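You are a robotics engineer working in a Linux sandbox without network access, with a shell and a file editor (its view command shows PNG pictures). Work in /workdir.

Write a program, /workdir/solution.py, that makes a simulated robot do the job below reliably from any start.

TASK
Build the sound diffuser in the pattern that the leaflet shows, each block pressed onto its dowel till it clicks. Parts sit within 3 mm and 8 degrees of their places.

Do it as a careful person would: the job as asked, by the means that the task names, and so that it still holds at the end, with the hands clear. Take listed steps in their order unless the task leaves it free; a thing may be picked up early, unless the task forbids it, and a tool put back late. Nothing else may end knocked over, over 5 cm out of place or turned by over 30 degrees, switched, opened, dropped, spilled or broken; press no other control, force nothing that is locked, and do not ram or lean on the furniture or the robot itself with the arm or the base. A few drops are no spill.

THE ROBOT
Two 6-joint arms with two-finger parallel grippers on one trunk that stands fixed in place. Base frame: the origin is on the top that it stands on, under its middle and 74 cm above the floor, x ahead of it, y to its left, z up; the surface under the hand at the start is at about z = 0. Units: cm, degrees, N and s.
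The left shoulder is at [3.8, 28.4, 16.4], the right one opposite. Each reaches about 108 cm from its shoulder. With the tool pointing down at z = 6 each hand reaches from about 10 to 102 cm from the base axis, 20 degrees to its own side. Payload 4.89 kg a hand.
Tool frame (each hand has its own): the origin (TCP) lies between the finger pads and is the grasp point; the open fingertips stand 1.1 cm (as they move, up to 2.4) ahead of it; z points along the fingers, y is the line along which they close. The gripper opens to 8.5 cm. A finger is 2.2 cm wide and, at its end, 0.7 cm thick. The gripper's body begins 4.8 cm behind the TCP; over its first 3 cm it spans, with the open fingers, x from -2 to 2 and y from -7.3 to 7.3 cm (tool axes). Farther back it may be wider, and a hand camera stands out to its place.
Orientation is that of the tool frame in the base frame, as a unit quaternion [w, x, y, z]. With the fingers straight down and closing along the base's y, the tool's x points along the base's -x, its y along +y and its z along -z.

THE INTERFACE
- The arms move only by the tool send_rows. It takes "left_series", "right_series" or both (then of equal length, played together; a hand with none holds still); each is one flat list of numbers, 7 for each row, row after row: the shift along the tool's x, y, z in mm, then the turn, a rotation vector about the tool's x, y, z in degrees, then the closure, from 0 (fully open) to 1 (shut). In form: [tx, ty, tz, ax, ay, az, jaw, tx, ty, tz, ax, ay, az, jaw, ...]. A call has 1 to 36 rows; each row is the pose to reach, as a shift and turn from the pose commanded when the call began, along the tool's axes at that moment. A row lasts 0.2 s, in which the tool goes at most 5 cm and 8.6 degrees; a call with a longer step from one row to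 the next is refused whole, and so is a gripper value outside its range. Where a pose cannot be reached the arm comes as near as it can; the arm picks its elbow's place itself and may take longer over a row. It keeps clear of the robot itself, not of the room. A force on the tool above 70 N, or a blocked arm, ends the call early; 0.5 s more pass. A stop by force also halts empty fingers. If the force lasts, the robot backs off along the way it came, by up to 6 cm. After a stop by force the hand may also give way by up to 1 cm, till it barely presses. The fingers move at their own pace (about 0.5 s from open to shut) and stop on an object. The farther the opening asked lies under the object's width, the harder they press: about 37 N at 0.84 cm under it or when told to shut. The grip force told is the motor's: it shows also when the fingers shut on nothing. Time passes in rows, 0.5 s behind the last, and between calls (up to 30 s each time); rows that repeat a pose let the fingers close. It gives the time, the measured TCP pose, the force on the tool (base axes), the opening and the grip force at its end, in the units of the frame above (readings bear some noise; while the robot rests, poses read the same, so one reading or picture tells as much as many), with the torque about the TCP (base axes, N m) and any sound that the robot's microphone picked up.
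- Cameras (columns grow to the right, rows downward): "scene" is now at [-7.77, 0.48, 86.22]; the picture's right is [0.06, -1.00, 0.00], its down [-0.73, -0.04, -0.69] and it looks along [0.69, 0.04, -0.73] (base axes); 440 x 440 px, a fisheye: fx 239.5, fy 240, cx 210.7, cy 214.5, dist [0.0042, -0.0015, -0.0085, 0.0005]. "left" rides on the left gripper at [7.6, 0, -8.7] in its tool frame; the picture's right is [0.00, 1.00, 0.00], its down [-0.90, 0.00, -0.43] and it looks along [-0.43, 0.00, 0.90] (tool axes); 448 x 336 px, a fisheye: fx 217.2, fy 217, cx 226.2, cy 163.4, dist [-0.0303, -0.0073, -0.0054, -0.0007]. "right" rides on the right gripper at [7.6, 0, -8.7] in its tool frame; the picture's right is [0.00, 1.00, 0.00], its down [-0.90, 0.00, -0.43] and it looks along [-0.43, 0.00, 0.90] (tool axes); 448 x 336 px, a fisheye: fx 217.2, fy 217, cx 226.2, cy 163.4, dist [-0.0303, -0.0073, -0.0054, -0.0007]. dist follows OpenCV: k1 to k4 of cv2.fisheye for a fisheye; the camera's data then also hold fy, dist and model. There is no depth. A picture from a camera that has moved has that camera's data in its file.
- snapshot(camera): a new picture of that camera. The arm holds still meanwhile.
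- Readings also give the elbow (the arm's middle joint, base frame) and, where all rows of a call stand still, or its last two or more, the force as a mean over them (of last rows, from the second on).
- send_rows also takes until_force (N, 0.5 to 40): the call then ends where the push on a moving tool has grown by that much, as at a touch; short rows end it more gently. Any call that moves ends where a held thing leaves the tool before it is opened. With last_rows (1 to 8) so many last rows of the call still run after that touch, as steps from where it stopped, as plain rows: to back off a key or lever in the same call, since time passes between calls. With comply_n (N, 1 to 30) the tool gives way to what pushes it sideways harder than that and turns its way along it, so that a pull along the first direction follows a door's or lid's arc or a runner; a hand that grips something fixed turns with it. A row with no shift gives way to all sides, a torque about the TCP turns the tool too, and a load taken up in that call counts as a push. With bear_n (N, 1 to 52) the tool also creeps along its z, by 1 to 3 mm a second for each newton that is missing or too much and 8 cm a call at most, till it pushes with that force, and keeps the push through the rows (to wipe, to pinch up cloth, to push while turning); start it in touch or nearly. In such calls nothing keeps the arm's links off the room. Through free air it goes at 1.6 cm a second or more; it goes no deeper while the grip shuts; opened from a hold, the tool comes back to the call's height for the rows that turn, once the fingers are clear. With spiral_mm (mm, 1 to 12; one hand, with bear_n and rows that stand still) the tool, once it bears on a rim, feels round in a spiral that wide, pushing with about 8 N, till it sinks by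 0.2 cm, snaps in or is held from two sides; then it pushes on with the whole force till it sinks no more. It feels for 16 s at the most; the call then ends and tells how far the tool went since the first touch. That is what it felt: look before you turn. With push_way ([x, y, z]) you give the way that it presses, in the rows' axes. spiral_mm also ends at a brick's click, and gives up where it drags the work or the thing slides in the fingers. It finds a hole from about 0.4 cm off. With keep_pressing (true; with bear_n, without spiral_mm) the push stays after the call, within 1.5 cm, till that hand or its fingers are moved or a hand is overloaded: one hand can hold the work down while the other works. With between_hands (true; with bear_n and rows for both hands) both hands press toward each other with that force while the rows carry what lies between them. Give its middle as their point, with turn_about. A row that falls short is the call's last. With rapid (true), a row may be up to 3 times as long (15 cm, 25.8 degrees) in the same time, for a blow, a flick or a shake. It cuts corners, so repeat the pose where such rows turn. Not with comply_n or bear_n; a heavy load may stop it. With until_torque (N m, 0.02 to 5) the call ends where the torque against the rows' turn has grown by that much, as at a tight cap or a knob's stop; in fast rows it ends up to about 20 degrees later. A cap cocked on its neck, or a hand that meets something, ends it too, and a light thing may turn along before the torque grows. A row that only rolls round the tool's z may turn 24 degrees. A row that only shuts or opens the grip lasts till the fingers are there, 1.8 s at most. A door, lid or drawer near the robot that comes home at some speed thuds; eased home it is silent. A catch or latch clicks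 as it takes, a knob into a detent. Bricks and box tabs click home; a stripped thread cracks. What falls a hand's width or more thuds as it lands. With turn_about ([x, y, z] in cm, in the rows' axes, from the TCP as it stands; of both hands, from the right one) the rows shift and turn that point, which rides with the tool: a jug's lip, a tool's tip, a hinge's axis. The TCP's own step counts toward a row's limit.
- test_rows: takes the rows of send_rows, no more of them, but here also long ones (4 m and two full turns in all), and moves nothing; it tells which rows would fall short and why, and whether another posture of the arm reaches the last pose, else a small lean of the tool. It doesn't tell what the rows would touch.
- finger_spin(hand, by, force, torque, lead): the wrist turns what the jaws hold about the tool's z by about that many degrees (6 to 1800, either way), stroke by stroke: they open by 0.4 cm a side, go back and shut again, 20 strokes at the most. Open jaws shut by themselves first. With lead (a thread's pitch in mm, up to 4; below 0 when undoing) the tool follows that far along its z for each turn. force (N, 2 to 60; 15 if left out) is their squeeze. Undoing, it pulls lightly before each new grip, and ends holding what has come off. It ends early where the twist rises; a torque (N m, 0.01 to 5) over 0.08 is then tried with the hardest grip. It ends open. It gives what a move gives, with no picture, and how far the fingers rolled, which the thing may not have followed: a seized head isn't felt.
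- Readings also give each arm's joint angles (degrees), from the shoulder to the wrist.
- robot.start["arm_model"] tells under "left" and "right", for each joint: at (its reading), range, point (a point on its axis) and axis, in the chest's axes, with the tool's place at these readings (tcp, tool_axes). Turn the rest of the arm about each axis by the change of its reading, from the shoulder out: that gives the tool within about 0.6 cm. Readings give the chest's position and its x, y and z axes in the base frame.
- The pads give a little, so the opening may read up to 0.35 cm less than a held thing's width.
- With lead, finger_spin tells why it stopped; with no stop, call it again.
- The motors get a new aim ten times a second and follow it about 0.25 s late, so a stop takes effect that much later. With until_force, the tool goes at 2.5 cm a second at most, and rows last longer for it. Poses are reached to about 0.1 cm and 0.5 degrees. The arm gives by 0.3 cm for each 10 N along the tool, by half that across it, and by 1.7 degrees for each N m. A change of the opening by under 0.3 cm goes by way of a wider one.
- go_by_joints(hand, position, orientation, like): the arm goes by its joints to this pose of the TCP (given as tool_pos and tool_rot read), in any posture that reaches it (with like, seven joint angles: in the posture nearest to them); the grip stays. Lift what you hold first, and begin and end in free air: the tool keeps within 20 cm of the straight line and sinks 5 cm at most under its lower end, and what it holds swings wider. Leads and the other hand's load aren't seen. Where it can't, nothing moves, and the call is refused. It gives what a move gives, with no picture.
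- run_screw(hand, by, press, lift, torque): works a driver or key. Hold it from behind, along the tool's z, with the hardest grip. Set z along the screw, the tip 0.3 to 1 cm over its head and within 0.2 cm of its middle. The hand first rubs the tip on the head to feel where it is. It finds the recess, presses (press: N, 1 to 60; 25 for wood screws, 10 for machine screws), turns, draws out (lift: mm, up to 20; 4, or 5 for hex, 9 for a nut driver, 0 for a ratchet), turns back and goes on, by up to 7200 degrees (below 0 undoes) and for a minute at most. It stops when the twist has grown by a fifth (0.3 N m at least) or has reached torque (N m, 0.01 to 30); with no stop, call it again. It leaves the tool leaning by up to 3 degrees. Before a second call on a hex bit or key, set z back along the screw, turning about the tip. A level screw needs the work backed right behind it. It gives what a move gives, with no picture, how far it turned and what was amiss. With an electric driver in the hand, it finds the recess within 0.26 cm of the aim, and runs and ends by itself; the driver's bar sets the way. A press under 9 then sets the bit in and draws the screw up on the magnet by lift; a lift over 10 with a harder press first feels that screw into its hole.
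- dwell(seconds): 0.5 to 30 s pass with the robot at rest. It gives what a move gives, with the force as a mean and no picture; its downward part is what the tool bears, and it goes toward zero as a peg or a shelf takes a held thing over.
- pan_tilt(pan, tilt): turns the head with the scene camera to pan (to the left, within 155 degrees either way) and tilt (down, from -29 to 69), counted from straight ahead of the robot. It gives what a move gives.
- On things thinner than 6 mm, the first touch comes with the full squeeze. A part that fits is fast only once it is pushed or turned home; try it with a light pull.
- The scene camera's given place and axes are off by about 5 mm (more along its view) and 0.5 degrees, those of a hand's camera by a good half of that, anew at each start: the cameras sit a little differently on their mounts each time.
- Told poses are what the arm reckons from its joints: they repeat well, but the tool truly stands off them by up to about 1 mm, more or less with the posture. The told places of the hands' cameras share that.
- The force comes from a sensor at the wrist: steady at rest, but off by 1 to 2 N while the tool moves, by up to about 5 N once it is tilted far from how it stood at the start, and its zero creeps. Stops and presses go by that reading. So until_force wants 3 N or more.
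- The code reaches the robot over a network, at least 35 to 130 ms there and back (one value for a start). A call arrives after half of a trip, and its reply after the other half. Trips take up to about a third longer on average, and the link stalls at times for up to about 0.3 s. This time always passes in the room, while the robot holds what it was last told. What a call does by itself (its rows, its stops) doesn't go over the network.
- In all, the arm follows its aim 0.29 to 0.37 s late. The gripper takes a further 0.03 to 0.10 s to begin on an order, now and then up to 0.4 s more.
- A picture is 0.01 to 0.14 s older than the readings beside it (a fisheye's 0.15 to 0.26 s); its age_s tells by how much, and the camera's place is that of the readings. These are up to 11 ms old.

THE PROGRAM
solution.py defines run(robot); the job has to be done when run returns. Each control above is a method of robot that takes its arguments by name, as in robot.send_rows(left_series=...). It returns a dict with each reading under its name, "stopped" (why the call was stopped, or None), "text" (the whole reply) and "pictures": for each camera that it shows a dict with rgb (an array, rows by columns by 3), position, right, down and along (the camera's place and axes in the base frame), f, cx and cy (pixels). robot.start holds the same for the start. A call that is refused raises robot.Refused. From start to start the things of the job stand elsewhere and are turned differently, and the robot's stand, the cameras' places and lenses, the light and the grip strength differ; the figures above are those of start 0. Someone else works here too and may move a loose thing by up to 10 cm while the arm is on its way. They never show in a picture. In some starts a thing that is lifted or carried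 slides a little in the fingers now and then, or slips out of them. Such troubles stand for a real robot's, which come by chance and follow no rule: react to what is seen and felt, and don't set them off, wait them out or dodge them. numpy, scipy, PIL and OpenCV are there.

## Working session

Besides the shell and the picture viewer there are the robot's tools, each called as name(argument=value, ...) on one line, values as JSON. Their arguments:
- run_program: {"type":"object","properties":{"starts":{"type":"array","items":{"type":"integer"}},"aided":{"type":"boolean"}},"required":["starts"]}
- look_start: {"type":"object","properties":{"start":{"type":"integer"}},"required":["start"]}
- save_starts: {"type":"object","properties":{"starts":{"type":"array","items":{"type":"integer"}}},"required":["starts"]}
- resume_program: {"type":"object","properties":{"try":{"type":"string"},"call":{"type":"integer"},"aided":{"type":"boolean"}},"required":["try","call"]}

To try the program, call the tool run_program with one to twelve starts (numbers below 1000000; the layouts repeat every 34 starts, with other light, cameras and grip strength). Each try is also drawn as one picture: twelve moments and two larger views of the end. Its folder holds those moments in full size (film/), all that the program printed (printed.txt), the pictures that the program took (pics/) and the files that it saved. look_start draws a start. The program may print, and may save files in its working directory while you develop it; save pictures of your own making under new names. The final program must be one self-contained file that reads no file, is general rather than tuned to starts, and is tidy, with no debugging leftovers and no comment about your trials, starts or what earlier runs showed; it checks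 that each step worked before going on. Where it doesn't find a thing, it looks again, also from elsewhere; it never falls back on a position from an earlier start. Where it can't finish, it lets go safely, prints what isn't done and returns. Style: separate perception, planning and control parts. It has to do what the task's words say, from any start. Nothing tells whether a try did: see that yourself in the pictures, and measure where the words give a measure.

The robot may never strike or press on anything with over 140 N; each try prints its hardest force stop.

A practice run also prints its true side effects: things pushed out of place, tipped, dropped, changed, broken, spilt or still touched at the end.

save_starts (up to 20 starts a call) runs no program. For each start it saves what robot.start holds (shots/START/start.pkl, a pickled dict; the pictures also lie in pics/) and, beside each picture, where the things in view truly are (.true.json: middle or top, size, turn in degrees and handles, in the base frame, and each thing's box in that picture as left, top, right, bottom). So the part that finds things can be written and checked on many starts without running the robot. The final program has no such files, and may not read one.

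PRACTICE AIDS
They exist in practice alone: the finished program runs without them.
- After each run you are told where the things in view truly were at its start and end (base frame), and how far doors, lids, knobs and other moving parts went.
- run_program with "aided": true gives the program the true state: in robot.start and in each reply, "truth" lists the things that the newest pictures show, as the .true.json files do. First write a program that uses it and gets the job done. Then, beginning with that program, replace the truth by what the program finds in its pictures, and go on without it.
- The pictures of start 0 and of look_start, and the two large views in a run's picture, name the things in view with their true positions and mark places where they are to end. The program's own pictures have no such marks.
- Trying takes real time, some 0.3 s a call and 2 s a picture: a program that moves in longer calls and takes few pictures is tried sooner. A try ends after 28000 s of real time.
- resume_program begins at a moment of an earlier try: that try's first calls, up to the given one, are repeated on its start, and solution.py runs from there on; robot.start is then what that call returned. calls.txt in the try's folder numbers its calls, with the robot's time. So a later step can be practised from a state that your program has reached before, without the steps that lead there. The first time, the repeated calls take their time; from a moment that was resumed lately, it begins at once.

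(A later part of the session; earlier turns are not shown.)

View /workdir/v/a.png

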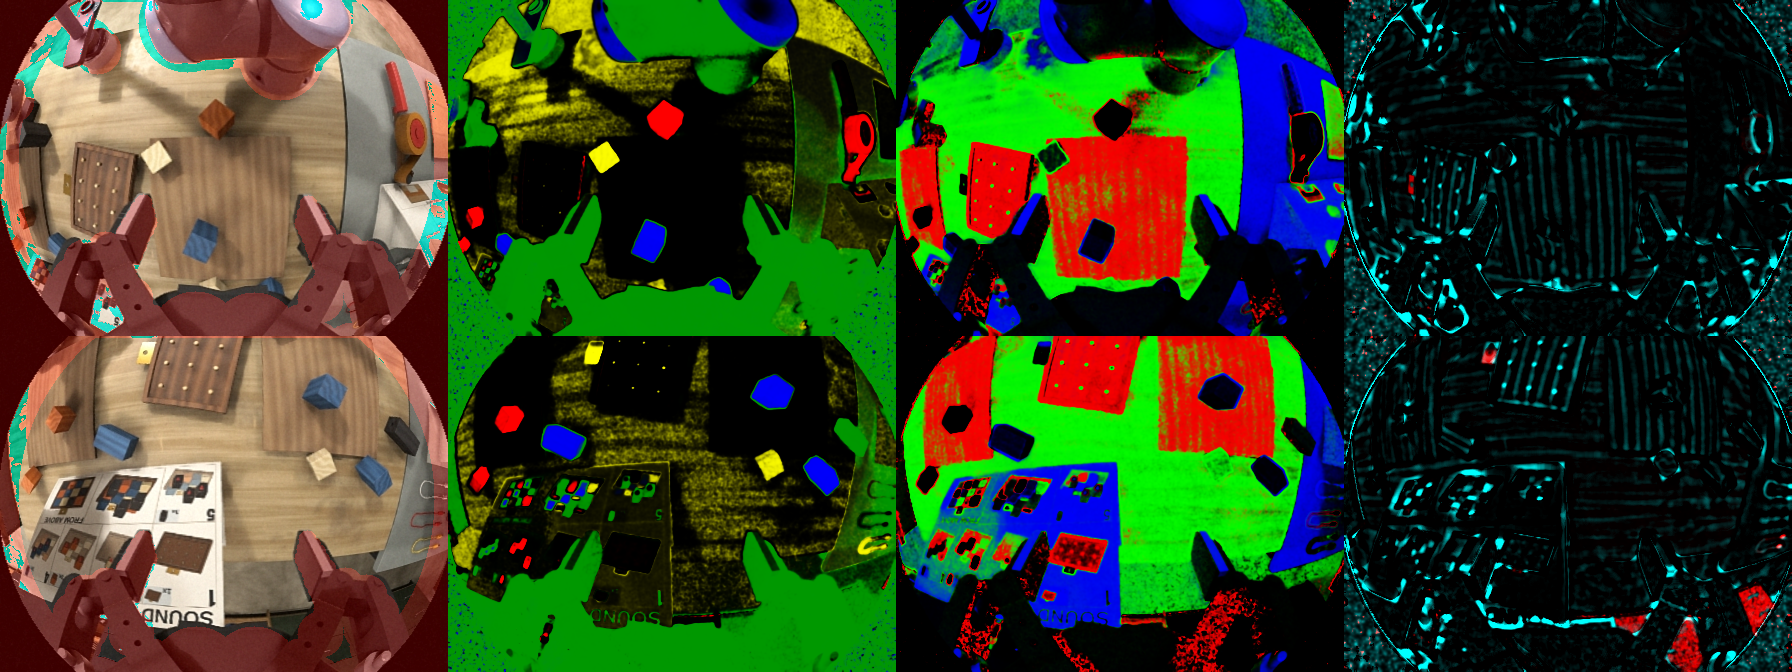

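```bash
cd /workdir && ls -la . parts runs && cat mk.sh && wc -l parts/* && cat parts/p0_head* parts/p1_geometry*
```

```text
.:
total 132
drwxr-xr-x  8 agent agent  4096 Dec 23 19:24 .
drwxr-xr-x 22 root  root   4096 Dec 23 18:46 ..
-rw-r--r--  1 agent agent  1118 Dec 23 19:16 an1.py
-rw-r--r--  1 agent agent  2381 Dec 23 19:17 an2.py
-rw-r--r--  1 agent agent 44530 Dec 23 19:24 core.py
-rw-r--r--  1 agent agent  3533 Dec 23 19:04 dev_motion.py
-rw-r--r--  1 agent agent   622 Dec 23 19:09 exp1.py
-rw-r--r--  1 agent agent  1653 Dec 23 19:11 exp2.py
-rw-r--r--  1 agent agent   124 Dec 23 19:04 head.py
-rw-r--r--  1 agent agent   185 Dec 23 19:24 mk.sh
-rw-r--r--  1 agent agent  1113 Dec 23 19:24 off.py
drwxr-xr-x  2 agent agent  4096 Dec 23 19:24 parts
drwxr-xr-x  2 agent agent  4096 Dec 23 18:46 pics
drwxr-xr-x 17 agent agent  4096 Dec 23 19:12 runs
drwxr-xr-x 42 agent agent  4096 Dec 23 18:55 shots
-rw-r--r--  1 agent agent 14675 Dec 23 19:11 solution.py
drwxr-xr-x  3 agent agent  4096 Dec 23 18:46 start0
-rw-r--r--  1 agent agent  2279 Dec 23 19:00 tools.py
drwxr-xr-x  2 agent agent  4096 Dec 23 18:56 v

parts:
total 60
drwxr-xr-x 2 agent agent  4096 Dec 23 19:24 .
drwxr-xr-x 8 agent agent  4096 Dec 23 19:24 ..
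-rw-r--r-- 1 agent agent   410 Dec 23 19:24 p0_head.py
-rw-r--r-- 1 agent agent  4019 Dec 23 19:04 p1_geometry.py
-rw-r--r-- 1 agent agent  7036 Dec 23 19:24 p2_robot.py
-rw-r--r-- 1 agent agent  3456 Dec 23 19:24 p3_world.py
-rw-r--r-- 1 agent agent 16007 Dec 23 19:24 p4a_views.py
-rw-r--r-- 1 agent agent 13602 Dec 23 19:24 p4b_finders.py

runs:
total 68
drwxr-xr-x 17 agent agent 4096 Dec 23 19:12 .
drwxr-xr-x  8 agent agent 4096 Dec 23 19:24 ..
drwxr-xr-x  4 agent agent 4096 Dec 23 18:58 003_start0
drwxr-xr-x  4 agent agent 4096 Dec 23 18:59 004_start0
drwxr-xr-x  4 agent agent 4096 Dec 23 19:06 005_start0
drwxr-xr-x  4 agent agent 4096 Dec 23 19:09 006_start0
drwxr-xr-x  4 agent agent 4096 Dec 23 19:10 007_start0
drwxr-xr-x  4 agent agent 4096 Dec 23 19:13 008_start1
drwxr-xr-x  4 agent agent 4096 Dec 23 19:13 008_start10
drwxr-xr-x  4 agent agent 4096 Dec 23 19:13 008_start11
drwxr-xr-x  4 agent agent 4096 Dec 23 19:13 008_start16
drwxr-xr-x  4 agent agent 4096 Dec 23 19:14 008_start2
drwxr-xr-x  4 agent agent 4096 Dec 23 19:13 008_start20
drwxr-xr-x  4 agent agent 4096 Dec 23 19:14 008_start24
drwxr-xr-x  4 agent agent 4096 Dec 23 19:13 008_start25
drwxr-xr-x  4 agent agent 4096 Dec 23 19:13 008_start28
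drwxr-xr-x  4 agent agent 4096 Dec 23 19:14 008_start7
cat parts/p0_head.py parts/p1_geometry.py parts/p2_robot.py parts/p3_world.py parts/p4a_views.py parts/p4b_finders.py $(ls parts/p5*.py parts/p6*.py parts/p7*.py 2>/dev/null) > core.py
   13 parts/p0_head.py
  125 parts/p1_geometry.py
  128 parts/p2_robot.py
   82 parts/p3_world.py
  312 parts/p4a_views.py
  256 parts/p4b_finders.py
  916 total
"""Builds the sound diffuser: twelve blocks go onto the dowels of the frame, as the leaflet shows.

Parts: geometry, the robot's model, the world model, perception, planning, control, and the job itself.
Units are cm, degrees and N, in the base frame.
"""
import functools
from dataclasses import dataclass

import cv2
import numpy as np
from scipy import ndimage
from scipy.spatial.transform import Rotation

# ======================================================================================
# Geometry
# ======================================================================================
X, Y, Z = np.eye(3)
DOWN = np.diag([-1.0, 1.0, -1.0])  # tool axes with the fingers straight down


def unit(v):
    v = np.asarray(v, float)
    return v / (np.linalg.norm(v, axis=-1, keepdims=True) + 1e-12)


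def turn(axis, degrees):
    """Rotation matrix about an axis."""
    return Rotation.from_rotvec(unit(axis) * np.radians(degrees)).as_matrix()


def rotvec(R):
    """Rotation vector of a matrix, in degrees."""
    return Rotation.from_matrix(R).as_rotvec(degrees=True)


def wrap(degrees, period=360.0):
    return (degrees + period / 2) % period - period / 2


def heading(v):
    return float(np.degrees(np.arctan2(v[1], v[0])))


def angle_between(a, b):
    return float(np.degrees(np.arccos(np.clip(unit(a) @ unit(b), -1, 1))))


def pose(R=np.eye(3), p=(0, 0, 0)):
    """A pose is a 4 x 4 matrix."""
    T = np.eye(4)
    T[:3, :3], T[:3, 3] = R, p
    return T


def flat_pose(x, y, yaw, z=0.0):
    return pose(turn(Z, yaw), (x, y, z))


def inverse(T):
    return pose(T[:3, :3].T, -T[:3, :3].T @ T[:3, 3])


def shifted(T, by):
    return pose(T[:3, :3], T[:3, 3] + by)


def apply(T, points):
    return np.asarray(points, float) @ T[:3, :3].T + T[:3, 3]


def gap(A, B):
    """Distance (cm) and angle (degrees) between two poses."""
    return np.linalg.norm(A[:3, 3] - B[:3, 3]), np.linalg.norm(rotvec(A[:3, :3].T @ B[:3, :3]))


def blend(A, B, s):
    """The pose a share s of the straight way from A to B."""
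    step = Rotation.from_rotvec(s * rotvec(A[:3, :3].T @ B[:3, :3]), degrees=True).as_matrix()
    return pose(A[:3, :3] @ step, A[:3, 3] + s * (B[:3, 3] - A[:3, 3]))


def straight(A, B, cm=1.5, degrees=5.0):
    """Poses on the straight way from A to B, without A."""
    distance, angle = gap(A, B)
    n = max(1, int(np.ceil(max(distance / cm, angle / degrees))))
    return [blend(A, B, (i + 1) / n) for i in range(n)]


def grid(*axes):
    """All combinations of the given values, one for each row."""
    return np.stack(np.meshgrid(*axes, indexing="ij"), -1).reshape(-1, len(axes)).astype(float)


CORNERS = grid([-1, 1], [-1, 1], [-1, 1])


class Box:
    def __init__(self, T, size):
        self.T, self.half = T, np.asarray(size, float) / 2

    @property
    def centre(self):
        return self.T[:3, 3]

    def corners(self):
        return apply(self.T, CORNERS * self.half)

    def distance(self, points):
        """Signed distance of points from the surface."""
        d = np.abs((points - self.centre) @ self.T[:3, :3]) - self.half
        return np.linalg.norm(np.maximum(d, 0), axis=-1) + np.minimum(d.max(-1), 0)

    def hides(self, eye, points, grow=0.0):
        """Whether the box stands between the eye and each point."""
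        R = self.T[:3, :3]
        origin, way = (eye - self.centre) @ R, (points - eye) @ R
        way = np.where(np.abs(way) < 1e-9, 1e-9, way)
        a, b = (-self.half - grow - origin) / way, (self.half + grow - origin) / way
        enter, leave = np.minimum(a, b).max(-1), np.maximum(a, b).min(-1)
        return (enter < leave) & (leave > 0) & (enter < 1)


def bead(a, b, radius, spacing=None):
    """Spheres (x, y, z, r) along a segment; a and b may be stacks of points."""
    a, b = np.asarray(a, float), np.asarray(b, float)
    length = np.linalg.norm(b - a, axis=-1).max()
    s = np.linspace(0, 1, int(np.ceil(length / (spacing or radius) - 1e-6)) + 1)[:, None]
    centres = a[..., None, :] + s * (b - a)[..., None, :]
    return np.concatenate([centres, np.full(centres.shape[:-1] + (1,), radius)], -1)


def moved_spheres(T, spheres):
    """Spheres carried by a pose, or by each of a stack of poses."""
    centres = spheres[:, :3] @ np.swapaxes(T[..., :3, :3], -1, -2) + T[..., None, :3, 3]
    radii = np.broadcast_to(spheres[:, 3:], centres.shape[:-1] + (1,))
    return np.concatenate([centres, radii], -1)
```

```bash
cd /workdir && cat parts/p2_robot* parts/p3_world*
```

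```text
# ======================================================================================
# The robot's shape and kinematics
# ======================================================================================
SIDES = {"left": 1.0, "right": -1.0}
CAMERA_AT = np.array([7.6, 0.0, -8.7])  # in the tool frame
FULL_OPENING = 8.5


def tip_lead(opening):
    """How far the fingertips stand ahead of the TCP; the fingers swing on 5.7 cm links."""
    return 1.1 + np.sqrt(5.715 ** 2 - (3.76 - (FULL_OPENING - opening) / 2) ** 2) - 4.3


@functools.lru_cache(maxsize=None)
def gripper_spheres(opening):
    """Spheres that cover the gripper and its camera, in the tool frame: (pads), (all else)."""
    half, tip = opening / 2, tip_lead(opening)
    crank = (5.5 + 0.1 * opening, -5.7 - 0.3 * opening)
    pads, rest = [], [bead((0, 0, -13.5), (0, 0, -16), 4.0), bead((4.5, 0, -11.5), (6.5, 0, -10.7), 0.9),
                      [(8.15, 0, -9.9, 2.0)]]
    for s in (-1, 1):
        for x in (-0.7, 0, 0.7):
            pads.append(bead((x, s * (half + 0.4), tip - 0.4), (x, s * (half + 0.55), tip - 3.6), 0.42, 0.8))
        for x in (-1, 1):
            rest.append(bead((0.6 * x, s * (half + 1.0), tip - 4.4), (0.6 * x, s * (half + 2.1), tip - 5.0), 0.85, 1.3))
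            rest.append(bead((0.6 * x, s * (half + 2.1), tip - 6.2), (0.6 * x, s * crank[0], crank[1]), 0.9, 1.5))
            rest.append(bead((1.3 * x, s * (half + 0.7), tip - 4.7), (1.3 * x, s * 1.3, -7.6), 0.7, 1.5))
        rest.append([(0, s * 1.0, -6.3, 1.5), (0, s * 2.4, -8.2, 1.9), (0, s * 4.5, -8.2, 1.2)])
    ring = np.radians(np.arange(0, 360, 45))
    rest.append(np.stack([2.5 * np.cos(ring), 2.5 * np.sin(ring), 0 * ring - 11, 0 * ring + 1.5], -1))
    return np.concatenate(pads), np.concatenate(rest)


MAST = np.concatenate([bead((0, 0, 1), (0, 0, 6), 5.3), bead((-3, 0, 13), (4, 0, 13), 3.8),
                       bead((0, 0, 18), (-8, 0, 78), 2.2, 3.0)])


class Arm:
    """Closed-form kinematics of one arm, with the elbow up and the wrist bent down."""

    def __init__(self, side, start):
        model = start["arm_model"][side]
        point, axis = np.array(model["point"]), np.array(model["axis"])
        self.sign = SIDES[side]
        self.base = point[0] + start["chest position"]
        inward = -self.sign * unit(axis[1])
        self.shoulder_offset = (point[1] - point[0]) @ inward
        self.elbow_offset = (point[3] - point[0]) @ inward
        self.wrist_offset = (point[5] - point[0]) @ inward
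        self.upper = np.linalg.norm(np.cross(point[3] - point[1], inward))
        self.fore = np.linalg.norm(point[4] - point[3])
        self.knuckle = abs((point[6] - point[5]) @ unit(axis[5]))
        self.hand = abs((np.array(model["tcp"]) - point[5]) @ unit(axis[6]))
        self.limits = np.delete(np.array(model["range"]), 2, axis=0)

    def _axes(self, q):
        """Unit vectors along the links for joint angles q (n x 6, degrees)."""
        q = np.radians(q)
        yaw = -self.sign * q[:, 0]
        out = np.stack([np.cos(yaw), np.sin(yaw), 0 * yaw], -1)
        inward = self.sign * np.cross(out, Z)

        def leaning(a):
            return np.sin(a)[:, None] * out + np.cos(a)[:, None] * Z

        pitch = q[:, 1] + q[:, 2] - q[:, 3] + np.pi / 2
        along = np.sin(q[:, 4:5]) * leaning(pitch + np.pi / 2) + np.cos(q[:, 4:5]) * inward
        return inward, leaning(q[:, 1]), leaning(q[:, 1] + q[:, 2]), leaning(pitch), along

    def forward(self, q):
        """Tool poses (n x 4 x 4) for joint angles (n x 6)."""
        inward, upper, fore, knuckle, along = self._axes(q)
        roll = np.radians(self.sign * q[:, 5:6])
        x = -np.cos(roll) * knuckle + np.sin(roll) * np.cross(along, knuckle)
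        T = np.tile(np.eye(4), (len(q), 1, 1))
        T[:, :3, 0], T[:, :3, 1], T[:, :3, 2] = x, np.cross(along, x), along
        T[:, :3, 3] = (self.base + self.wrist_offset * inward + self.upper * upper + self.fore * fore
                       + self.knuckle * knuckle + self.hand * along)
        return T

    def inverse(self, T):
        """Joint angles for tool poses, and the degrees left to the nearest limit (below 0: out of reach)."""
        T = np.asarray(T).reshape(-1, 4, 4)
        along = T[:, :3, 2]
        wrist = T[:, :3, 3] - self.hand * along - self.base
        radius = np.hypot(wrist[:, 0], wrist[:, 1])
        swing = np.arcsin(np.clip(self.wrist_offset / (radius + 1e-9), -1, 1))
        yaw = np.arctan2(wrist[:, 1], wrist[:, 0]) + self.sign * swing
        out = np.stack([np.cos(yaw), np.sin(yaw), 0 * yaw], -1)
        inward = self.sign * np.cross(out, Z)
        bend = np.arccos(np.clip((along * inward).sum(-1), -1, 1))
        pitch = np.arctan2(-along[:, 2], (along * out).sum(-1))
        knuckle = np.sin(pitch)[:, None] * out + np.cos(pitch)[:, None] * Z
        goal = wrist - self.knuckle * knuckle
        r, h = (goal * out).sum(-1), goal[:, 2]
        cosine = (r * r + h * h - self.upper ** 2 - self.fore ** 2) / (2 * self.upper * self.fore)
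        elbow = np.arccos(np.clip(cosine, -1, 1))
        shoulder = np.arctan2(r, h) - np.arctan2(self.fore * np.sin(elbow), self.upper + self.fore * np.cos(elbow))
        x = T[:, :3, 0]
        roll = self.sign * np.arctan2((x * np.cross(along, knuckle)).sum(-1), -(x * knuckle).sum(-1))
        q = np.degrees(np.stack([-self.sign * yaw, shoulder, elbow, shoulder + elbow - pitch + np.pi / 2, bend, roll], -1))
        spare = np.minimum(q - self.limits[:, 0], self.limits[:, 1] - q).min(-1)
        singular = np.stack([80 - np.degrees(swing), q[:, 2] - 12, 72 - np.abs(q[:, 4] - 90)]).min(0)
        return q, np.minimum(spare, singular)

    def links(self, q):
        """Spheres that cover the links: (foot, shoulder and upper arm), (forearm), (wrist)."""
        inward, upper, fore, knuckle, along = self._axes(q)
        base = np.tile(self.base, (len(q), 1))
        shoulder = base + self.shoulder_offset * inward
        top = shoulder + self.upper * upper
        elbow = base + self.elbow_offset * inward + self.upper * upper
        wrist = elbow + self.fore * fore
        cross = wrist + (self.wrist_offset - self.elbow_offset) * inward
        hub = cross + self.knuckle * knuckle
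        near = [bead(base - 15 * Z, base - 14 * Z, 7.6), bead(base - 10 * Z, base + 2 * Z, 6.0, 3),
                bead(base + 4 * inward, shoulder + 2.5 * inward, 6.2, 3), bead(shoulder, top, 5.2, 4),
                bead(elbow + inward, top + 1.5 * inward, 6.2, 4)]
        far = [bead(wrist - 2 * inward, cross, 4.3, 3), bead(cross - 2 * knuckle, hub, 4.3, 3),
               bead(hub - 2 * along, hub + 8 * along, 4.3, 3)]
        return np.concatenate(near, 1), bead(elbow, wrist, 3.9, 4), np.concatenate(far, 1)

    def spheres(self, T, opening):
        """Spheres that cover the whole arm with its tool at T."""
        links = [part[0] for part in self.links(self.inverse(T)[0])]
        return np.concatenate(links + [moved_spheres(T, part) for part in gripper_spheres(round(opening, 1))])


# ======================================================================================
# The things of the job
# ======================================================================================
WIDTH = 4.5
HEIGHTS = {"cream": 3.0, "orange": 5.5, "blue": 8.0, "black": 10.5}  # in the order of the leaflet's steps
COLOURS = list(HEIGHTS)
EACH = 3  # blocks of each colour
CELLS = [(row, column) for row in range(3) for column in range(4)]  # row 0 lies at the hanger
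PITCH, PLATE_TOP, RIM_TOP, DOWEL_TOP, DOWEL_RADIUS = 4.7, 2.0, 2.6, 3.2, 0.4
FRAME_SIZE = (21.2, 16.5, RIM_TOP)
HANGER = Box(pose(p=(0, 9.8, 1.0)), (4.8, 3.1, 2.0))  # in the frame's own axes
BOARD_SIZE = (31.0, 28.0, 1.1)
SHEET_SIZE, SHEET_SLOPE = (42.0, 31.2), 58.0
CHART_AT, CHART_PITCH = (13.0, 5.9), 2.5  # the view from above, on the sheet
DESK_WIDTH = 117.0


def block_size(colour):
    return WIDTH, WIDTH, HEIGHTS[colour]


def cell_offset(cell):
    """Place of a cell from the middle of the grid, in pitches."""
    return np.array([cell[1] - 1.5, 1.0 - cell[0]])


def seat(cell, colour):
    """Pose of a block that sits home on its dowel, in the frame's own axes."""
    return pose(p=(*PITCH * cell_offset(cell), PLATE_TOP + HEIGHTS[colour] / 2))


class Block(Box):
    """A loose block. Once `ends_known`, its hole lies at its own -z end."""

    def __init__(self, colour, T, views=()):
        super().__init__(T, block_size(colour))
        self.colour, self.views = colour, list(views)
        self.ends_known = False

    def turn_ends(self):
        self.T = self.T @ pose(turn(X, 180))

    def turns_left(self):
        """Quarter turns that bring the hole down: 0 standing, 1 lying, 2 on its head."""
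        return int(np.round(angle_between(self.T[:3, 2], Z) / 90))


class World:
    def __init__(self):
        self.frame = None  # pose of the middle of the dowel grid; +y points to the hanger
        self.sheet = None  # pose of the middle of the leaflet's lower edge; z is the sheet's normal
        self.desk = None  # y of the desk's right and left edges
        self.boards, self.loose = [], []
        self.pattern, self.placed = {}, {}  # cell: colour

    def placed_boxes(self, frame=None):
        frame = self.frame if frame is None else frame
        return [Box(frame @ seat(cell, colour), block_size(colour)) for cell, colour in self.placed.items()]

    def frame_boxes(self):
        if self.frame is None:
            return []
        inside = (3 * PITCH + 2 * DOWEL_RADIUS, 2 * PITCH + 2 * DOWEL_RADIUS, DOWEL_TOP)
        return [Box(self.frame @ pose(p=(0, 0, RIM_TOP / 2)), FRAME_SIZE),
                Box(self.frame @ HANGER.T, 2 * HANGER.half),
                Box(self.frame @ pose(p=(0, 0, DOWEL_TOP / 2)), inside)]

    def leaflet_boxes(self):
        """The leaning sheet, and the stand behind it."""
        if self.sheet is None:
            return []
        width, length = SHEET_SIZE
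        upright = self.sheet @ pose(turn(X, -SHEET_SLOPE))
        return [Box(self.sheet @ pose(p=(0, length / 2, -0.5)), (width, length, 1.0)),
                Box(upright @ pose(p=(0, 12.5, 4)), (width, 15, 8)), Box(upright @ pose(p=(0, 16.5, 9)), (width, 8, 18))]

    def screens(self, but=None):
        """What may hide something from a camera."""
        placed = self.placed_boxes() if self.frame is not None else []
        return [block for block in self.loose if block is not but] + placed + self.leaflet_boxes()[:1]
```

```bash
cd /workdir && cat parts/p4a_views*
```

```text
# ======================================================================================
# Perception: pictures, colours and edges
# ======================================================================================
def soft(x, width):
    """A soft test for x > 0."""
    return 0.5 + 0.5 * np.tanh(x / (2 * width))


def tones(rgb):
    """Log ratios green / red and blue / green, and log brightness; shade changes only the last."""
    log = np.log(rgb + 4)
    return log[..., 1] - log[..., 0], log[..., 2] - log[..., 1], np.log(rgb.mean(-1) + 4)


LOOKS = {  # how much a pixel looks like each material, from its tones relative to those of the desk
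    "cream": lambda u, v, l: soft(u - 0.35 * v + 0.08 * l - 0.025, 0.012) * soft(0.15 - v, 0.025) * soft(l + 0.6, 0.1),
    "orange": lambda u, v, l: soft(-u - 0.35 * v - 0.36, 0.04) * soft(-v - 0.05, 0.04) * soft(-u - 0.17, 0.03),
    "blue": lambda u, v, l: soft(u - 0.23, 0.04) * soft(v - 0.33, 0.05) * soft(0.3 - l, 0.1),
    "black": lambda u, v, l: soft(v + 0.5 * u - 0.25 * l - 0.33, 0.035) * soft(0.62 - u - v, 0.05) * soft(-0.25 - l, 0.1),
    "desk": lambda u, v, l: soft(0.05 - np.abs(u - 0.3 * v), 0.01) * soft(0.14 - np.abs(v), 0.03) * soft(l + 1, 0.1),
    "board": lambda u, v, l: soft(0.3 * v - u - 0.045, 0.012) * soft(u + 0.2, 0.02) * soft(0.14 - np.abs(v), 0.03),
    "paper": lambda u, v, l: soft(v - 0.14, 0.025) * soft(0.45 - v, 0.03) * soft(l + 0.55, 0.12),
    "brass": lambda u, v, l: soft(u - v - 0.25, 0.05) * soft(u + 0.22, 0.04),
}


class Lens:
    """What is learnt about one camera: how it sits on its mount, and the desk's hue in its pictures."""

    def __init__(self):
        self.error = np.zeros(6)  # shift (cm) and turn (radians), in the camera's axes
        self.hue = (-0.19, -0.34)

    def learn_hue(self, views):
        spots = grid(np.arange(8, 70, 1.5), np.arange(-50, 50, 1.5), [0])
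        u, v, _ = tones(np.concatenate([view.sample(view.smooth, spots)[view.sees(spots)] for view in views]))
        wood = (u > -0.42) & (u < -0.03) & (v > -0.55) & (v < -0.15)
        desk = wood & (np.abs(u - np.percentile(u[wood], 68)) < 0.03)
        self.hue = (float(np.median(u[desk])), float(np.median(v[desk])))


class View:
    """One fisheye picture, with the places where the robot itself is in the way."""

    def __init__(self, picture, lens, robot_spheres):
        self.lens = lens
        self.rgb = np.asarray(picture["rgb"], np.float32)
        self.smooth = cv2.GaussianBlur(self.rgb, (0, 0), 0.8)
        self._position = np.array(picture["position"], float)
        self._axes = np.array([picture["right"], picture["down"], picture["along"]], float)
        self._focal = np.array([picture["f"], picture.get("fy", picture["f"])])
        self._middle = np.array([picture["cx"], picture["cy"]])
        self._dist = np.array(picture["dist"], float)
        self._mounted, self._looks = (None,), {}
        self.free_range = self._free_range(robot_spheres)

    def _mount(self):
        error = self.lens.error
        if self._mounted[0] is not error:
            axes = Rotation.from_rotvec(error[3:]).as_matrix().T @ self._axes
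            self._mounted = error, self._position + error[:3] @ self._axes, axes
        return self._mounted

    @property
    def eye(self):
        return self._mount()[1]

    @property
    def axes(self):
        return self._mount()[2]

    def project(self, points):
        q = (points - self.eye) @ self.axes.T
        radius = np.hypot(q[..., 0], q[..., 1]) + 1e-9
        angle = np.arctan2(radius, q[..., 2])
        a, k = np.minimum(angle, 1.4) ** 2, self._dist
        bent = angle * (1 + a * (k[0] + a * (k[1] + a * (k[2] + a * k[3]))))
        return q[..., :2] * (bent / radius)[..., None] * self._focal + self._middle

    def _free_range(self, spheres):
        """For each pixel, how far the camera sees before it meets the robot; 0 outside the lens circle."""
        height, width = self.rgb.shape[:2]
        free = np.zeros((height, width), np.float32)
        cv2.circle(free, tuple(int(c) for c in self._middle), int(0.96 * self._focal[0]), 1e3, -1)
        free[[0, 1, -2, -1]], free[:, [0, 1, -2, -1]] = 0, 0
        offsets = spheres[:, :3] - self.eye
        distance = np.linalg.norm(offsets, axis=1)
        ahead = (distance > 1.3 * spheres[:, 3]) & (offsets @ self.axes[2] > 0.1 * distance)
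        robot = np.full_like(free, 1e3)
        pixels = self.project(spheres[:, :3])
        for i in sorted(np.flatnonzero(ahead), key=lambda i: -distance[i]):
            size = 1.1 * self._focal[0] * np.arcsin(spheres[i, 3] / distance[i]) + 2
            cv2.circle(robot, tuple(int(c) for c in pixels[i]), int(size), float(distance[i] - spheres[i, 3]), -1)
        return np.minimum(free, robot)

    @staticmethod
    def lookup(image, pixels, how=cv2.INTER_LINEAR):
        flat = pixels.reshape(-1, 2).astype(np.float32)
        padded = np.concatenate([flat, np.zeros((1024 - len(flat) % 1024, 2), np.float32)]).reshape(-1, 1024, 2)
        values = cv2.remap(image, padded, None, how).reshape((-1,) + image.shape[2:])
        return values[:len(flat)].reshape(pixels.shape[:-1] + image.shape[2:])

    def sample(self, image, points):
        return self.lookup(image, self.project(points))

    def sees(self, points, screens=(), pixels=None):
        pixels = self.project(points) if pixels is None else pixels
        seen = self.lookup(self.free_range, pixels, cv2.INTER_NEAREST) > np.linalg.norm(points - self.eye, axis=-1)
        for box in screens:
            seen &= ~box.hides(self.eye, points, 0.15)
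        return seen

    def relative_tones(self):
        u, v, l = tones(self.smooth)
        u, v = u - self.lens.hue[0], v - self.lens.hue[1]
        wood = (self.free_range > 100) & (u > -0.2) & (u < 0.05) & (np.abs(v) < 0.12)
        level = np.percentile((l - 3 * np.minimum(u, 0))[wood], 55) if wood.sum() > 2000 else 4.9
        return u, v, l - np.float32(level)

    def looks(self, material):
        """Picture of how much each pixel looks like a material, from 0 to 1."""
        key = material, self.lens.hue
        if key not in self._looks:
            if material == "dowel":
                light = np.log(self.rgb[..., 1] + 10)
                spot = cv2.GaussianBlur(light, (0, 0), 1.2) - np.log(cv2.medianBlur(self.rgb[..., 1].astype(np.uint8), 15) + 10.0)
                self._looks[key] = np.clip(spot / 0.35, 0, 1).astype(np.float32)
            else:
                self._looks[key] = LOOKS[material](*self.relative_tones()).astype(np.float32)
        return self._looks[key]


def agreement(views, material, points, screens=(), doubt=0.5):
    """How much points look like a material, as a mean over the views that see them; and in how many views."""
    total, count = np.zeros(points.shape[:-1]), np.zeros(points.shape[:-1])
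    for view in views:
        pixels = view.project(points)
        rays = unit(points - view.eye)
        weight = view.sees(points, screens, pixels) * np.clip(-2.5 * rays[..., 2] - 0.9, 0.05, 1)
        total += weight * view.lookup(view.looks(material), pixels)
        count += weight
    return total / (count + doubt), count


def best_views(views, point, screens, most):
    """The nearest views that show a point."""
    around = point + 1.5 * CORNERS
    seeing = [view for view in views if view.sees(around, screens).mean() > 0.4]
    return sorted(seeing, key=lambda view: np.linalg.norm(view.eye - point))[:most]


def screens_between(screens, eye, centre, radius):
    """Those of the screens that stand near the line of sight."""
    line = eye + np.linspace(0, 1, 24)[:, None] * (centre - eye)
    return [box for box in screens if box.distance(line).min() < radius]


@dataclass
class Outline:
    """Points on the edges of a rigid thing, each with the normals of the two faces that meet there."""
    points: np.ndarray
    first: np.ndarray
    second: np.ndarray

    @staticmethod
    def of_box(box, spacing, top_only=False):
        rows = []
        for along in range(2 if top_only else 3):
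            a, b = (1 - along, 2) if along < 2 else (0, 1)
            n = max(2, int(round(2 * box.half[along] / spacing)))
            for s, t, share in grid([-1, 1], [1] if top_only else [-1, 1], (np.arange(n) + 0.5) / n):
                first, second = s * np.eye(3)[a], t * np.eye(3)[b]
                rows.append(((first + second + 0.9 * (2 * share - 1) * np.eye(3)[along]) * box.half, first, second))
        points, first, second = (np.array(column) for column in zip(*rows))
        return Outline(apply(box.T, points), first @ box.T[:3, :3].T, second @ box.T[:3, :3].T)

    @staticmethod
    def of_dowel(cell):
        around = np.radians(np.arange(0, 360, 30))
        out = np.stack([np.cos(around), np.sin(around), 0 * around], -1)
        return Outline((*PITCH * cell_offset(cell), DOWEL_TOP) + DOWEL_RADIUS * out, out, np.tile(Z, (len(out), 1)))

    def sight(self, T, eye):
        """Points, lines of sight, the way across each edge, and the two face normals, for one pose or many."""
        back = np.swapaxes(T[..., :3, :3], -1, -2)
        points, first, second = self.points @ back + T[..., None, :3, 3], self.first @ back, self.second @ back
        rays = unit(points - eye)
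        facing = -(rays * first).sum(-1), -(rays * second).sum(-1)
        across = unit(facing[0][..., None] * second - facing[1][..., None] * first)
        return points, across, (first, second), facing


@functools.lru_cache(maxsize=None)
def block_outline(colour, spacing):
    return Outline.of_box(Box(np.eye(4), block_size(colour)), spacing)


def counted_faces(colour, normals, facing):
    """Faces that show their colour: the pale blocks differ from the desk only where lit from above."""
    return [(f > 0) & ((n[..., 2] > 0.7) | (colour != "cream")) for n, f in zip(normals, facing)]


def silhouette_score(views, colour, poses, screens):
    """For each pose, by how much more the inside of a block's outline has its colour than the outside."""
    outline = block_outline(colour, 2.3)
    total, count = np.zeros(len(poses)), np.zeros(len(poses))
    for view in views:
        points, across, normals, facing = outline.sight(poses, view.eye)
        first, second = counted_faces(colour, normals, facing)
        which, edge = np.nonzero(first ^ second)
        points, outward = points[which, edge], across[which, edge] * np.where(first[which, edge], 0.55, -0.55)[:, None]
        near = screens_between(screens, view.eye, poses[0, :3, 3], 7)
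        seen = view.sees(points, near)
        looks = view.looks(colour)
        step = view.sample(looks, points - outward) - 0.8 * view.sample(looks, points + outward)
        total += np.bincount(which, seen * step, len(poses))
        count += np.bincount(which, seen, len(poses))
    return total / (count + 3)


def match_edges(view, outline, T, reach, screens, colour):
    """Looks across each visible edge for the step in the picture; gives points, ways across, offsets and trust."""
    points, across, normals, facing = outline.sight(T, view.eye)
    most, least = np.maximum(*facing), np.minimum(*facing)
    rim = least < 0
    usable = (most > 0.12) & (rim | (least > 0.2))
    if colour == "dowel":
        usable &= facing[0] < 0.15
    usable[usable] = view.sees(points[usable], screens)
    points, rim = points[usable], rim[usable]
    across = across[usable] * np.where(facing[0] > facing[1], 1, -1)[usable, None]
    pixel = np.linalg.norm(points - view.eye, axis=1) / 217
    if not len(points):
        return points, across, pixel, pixel, pixel
    n = int(np.ceil(2 * max(reach / pixel.mean(), 1.5))) + 4
    steps = np.arange(-n, n + 1) / 2
    pixels = view.project(points[:, None] + (steps * pixel[:, None])[..., None] * across[:, None])
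    rgb = view.lookup(view.smooth, pixels)
    mean = ndimage.uniform_filter1d(rgb, 9, axis=1) + 12
    change = (rgb[:, 3:] - rgb[:, :-3]) / (mean[:, 3:] + mean[:, :-3]) * 2
    light = change.mean(-1)
    plain = np.linalg.norm(rgb[:, 3:] - rgb[:, :-3], axis=-1)
    strength = np.sqrt(light ** 2 + 3 * ((change - light[..., None]) ** 2).sum(-1))
    middles = (steps[3:] + steps[:-3]) / 2
    merit = strength / (strength + 0.12) * np.exp(-0.5 * (middles / (0.4 * n)) ** 2)
    if colour == "dowel":
        merit *= light < 0
    elif colour in ("orange", "blue", "black"):
        looks = view.lookup(view.looks(colour), pixels)
        inner = ndimage.shift(looks, (0, 3), order=0, mode="nearest")[:, :-3]
        outer = ndimage.shift(looks, (0, -3), order=0, mode="nearest")[:, 3:]
        merit *= 0.25 + inner * np.where(rim[:, None], 1 - 0.7 * outer, outer)
    peak = np.zeros_like(plain, bool)
    peak[:, 1:-1] = (plain[:, 1:-1] >= plain[:, :-2]) & (plain[:, 1:-1] > plain[:, 2:])
    best = np.clip((merit * peak).argmax(1), 1, len(middles) - 2)
    rows = np.arange(len(points))
    before, at, after = (plain[rows, best + k] for k in (-1, 0, 1))
    fine = np.clip(0.5 * (after - before) / np.maximum(2 * at - before - after, 1e-6), -1, 1)
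    offset = (middles[best] + fine / 2) * pixel
    found = (merit * peak)[rows, best] > 0
    return points, across, offset, found * soft(strength[rows, best] - 0.045, 0.012) * soft(at - 4, 1), pixel


@dataclass
class Fit:
    T: np.ndarray
    support: float  # share of the visible edge points that lie on an edge in the pictures
    count: int


def fit_pose(views, parts, T, freedom, reaches, screens=(), calibrate=False):
    """Moves a model till its edges lie on those in the pictures.

    parts lists (outline, colour); freedom says how far the pose may stray along (cm) and about (degrees) its own
    axes; screens is a list of boxes or gives one for a pose. With calibrate, the cameras' mounts are fitted too.
    """
    lenses = list({id(view.lens): view.lens for view in views}.values()) if calibrate else []
    spread = np.concatenate([freedom[:3], np.radians(freedom[3:])] + [[0.3] * 3 + [0.006] * 3] * len(lenses))
    start, support, count = T, 0.0, 0
    radius = max(np.linalg.norm(outline.points, axis=1).max() for outline, _ in parts) + 1
    for reach in reaches:
        boxes = screens(T) if callable(screens) else screens
        rows = []
        for view in views:
            near = screens_between(boxes, view.eye, T[:3, 3], radius)
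            for outline, colour in parts:
                points, across, offset, trust, pixel = match_edges(view, outline, T, reach, near, colour)
                J = np.zeros((len(points), len(spread)))
                J[:, :3], J[:, 3:6] = across @ T[:3, :3], np.cross(points - T[:3, 3], across) @ T[:3, :3]
                if calibrate:
                    k = 6 + 6 * lenses.index(view.lens)
                    J[:, k:k + 3], J[:, k + 3:k + 6] = -across @ view.axes.T, -np.cross(points - view.eye, across) @ view.axes.T
                rows.append(np.column_stack([J, offset, trust, pixel]))
        rows = np.concatenate(rows) if rows else np.zeros((0, 1))
        if len(rows) < 6:
            return Fit(T, 0.0, len(rows))
        J, (offset, trust, pixel) = rows[:, :-3], rows[:, -3:].T
        D = inverse(start) @ T
        strayed = np.concatenate([D[:3, 3], np.radians(rotvec(D[:3, :3]))] + [lens.error for lens in lenses])
        step = np.zeros(len(spread))
        for scale in (0.6, 0.35, 0.2, 0.2):
            misfit = (offset - J @ step) / np.maximum(scale * reach, 0.6 * pixel)
            weight = trust / (1 + misfit ** 2) / (0.04 + 0.8 * pixel) ** 2
            step = np.linalg.solve(J.T @ (weight[:, None] * J) + np.diag(spread ** -2.0),
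                                   J.T @ (weight * offset) - strayed / spread ** 2)
        T = T @ pose(Rotation.from_rotvec(step[3:6]).as_matrix(), step[:3])
        for k, lens in enumerate(lenses):
            lens.error = lens.error + step[6 + 6 * k:12 + 6 * k]
        support, count = float(np.mean(trust * (np.abs(offset - J @ step) < 0.05 + 0.7 * pixel))), len(rows)
    return Fit(T, support, count)
```

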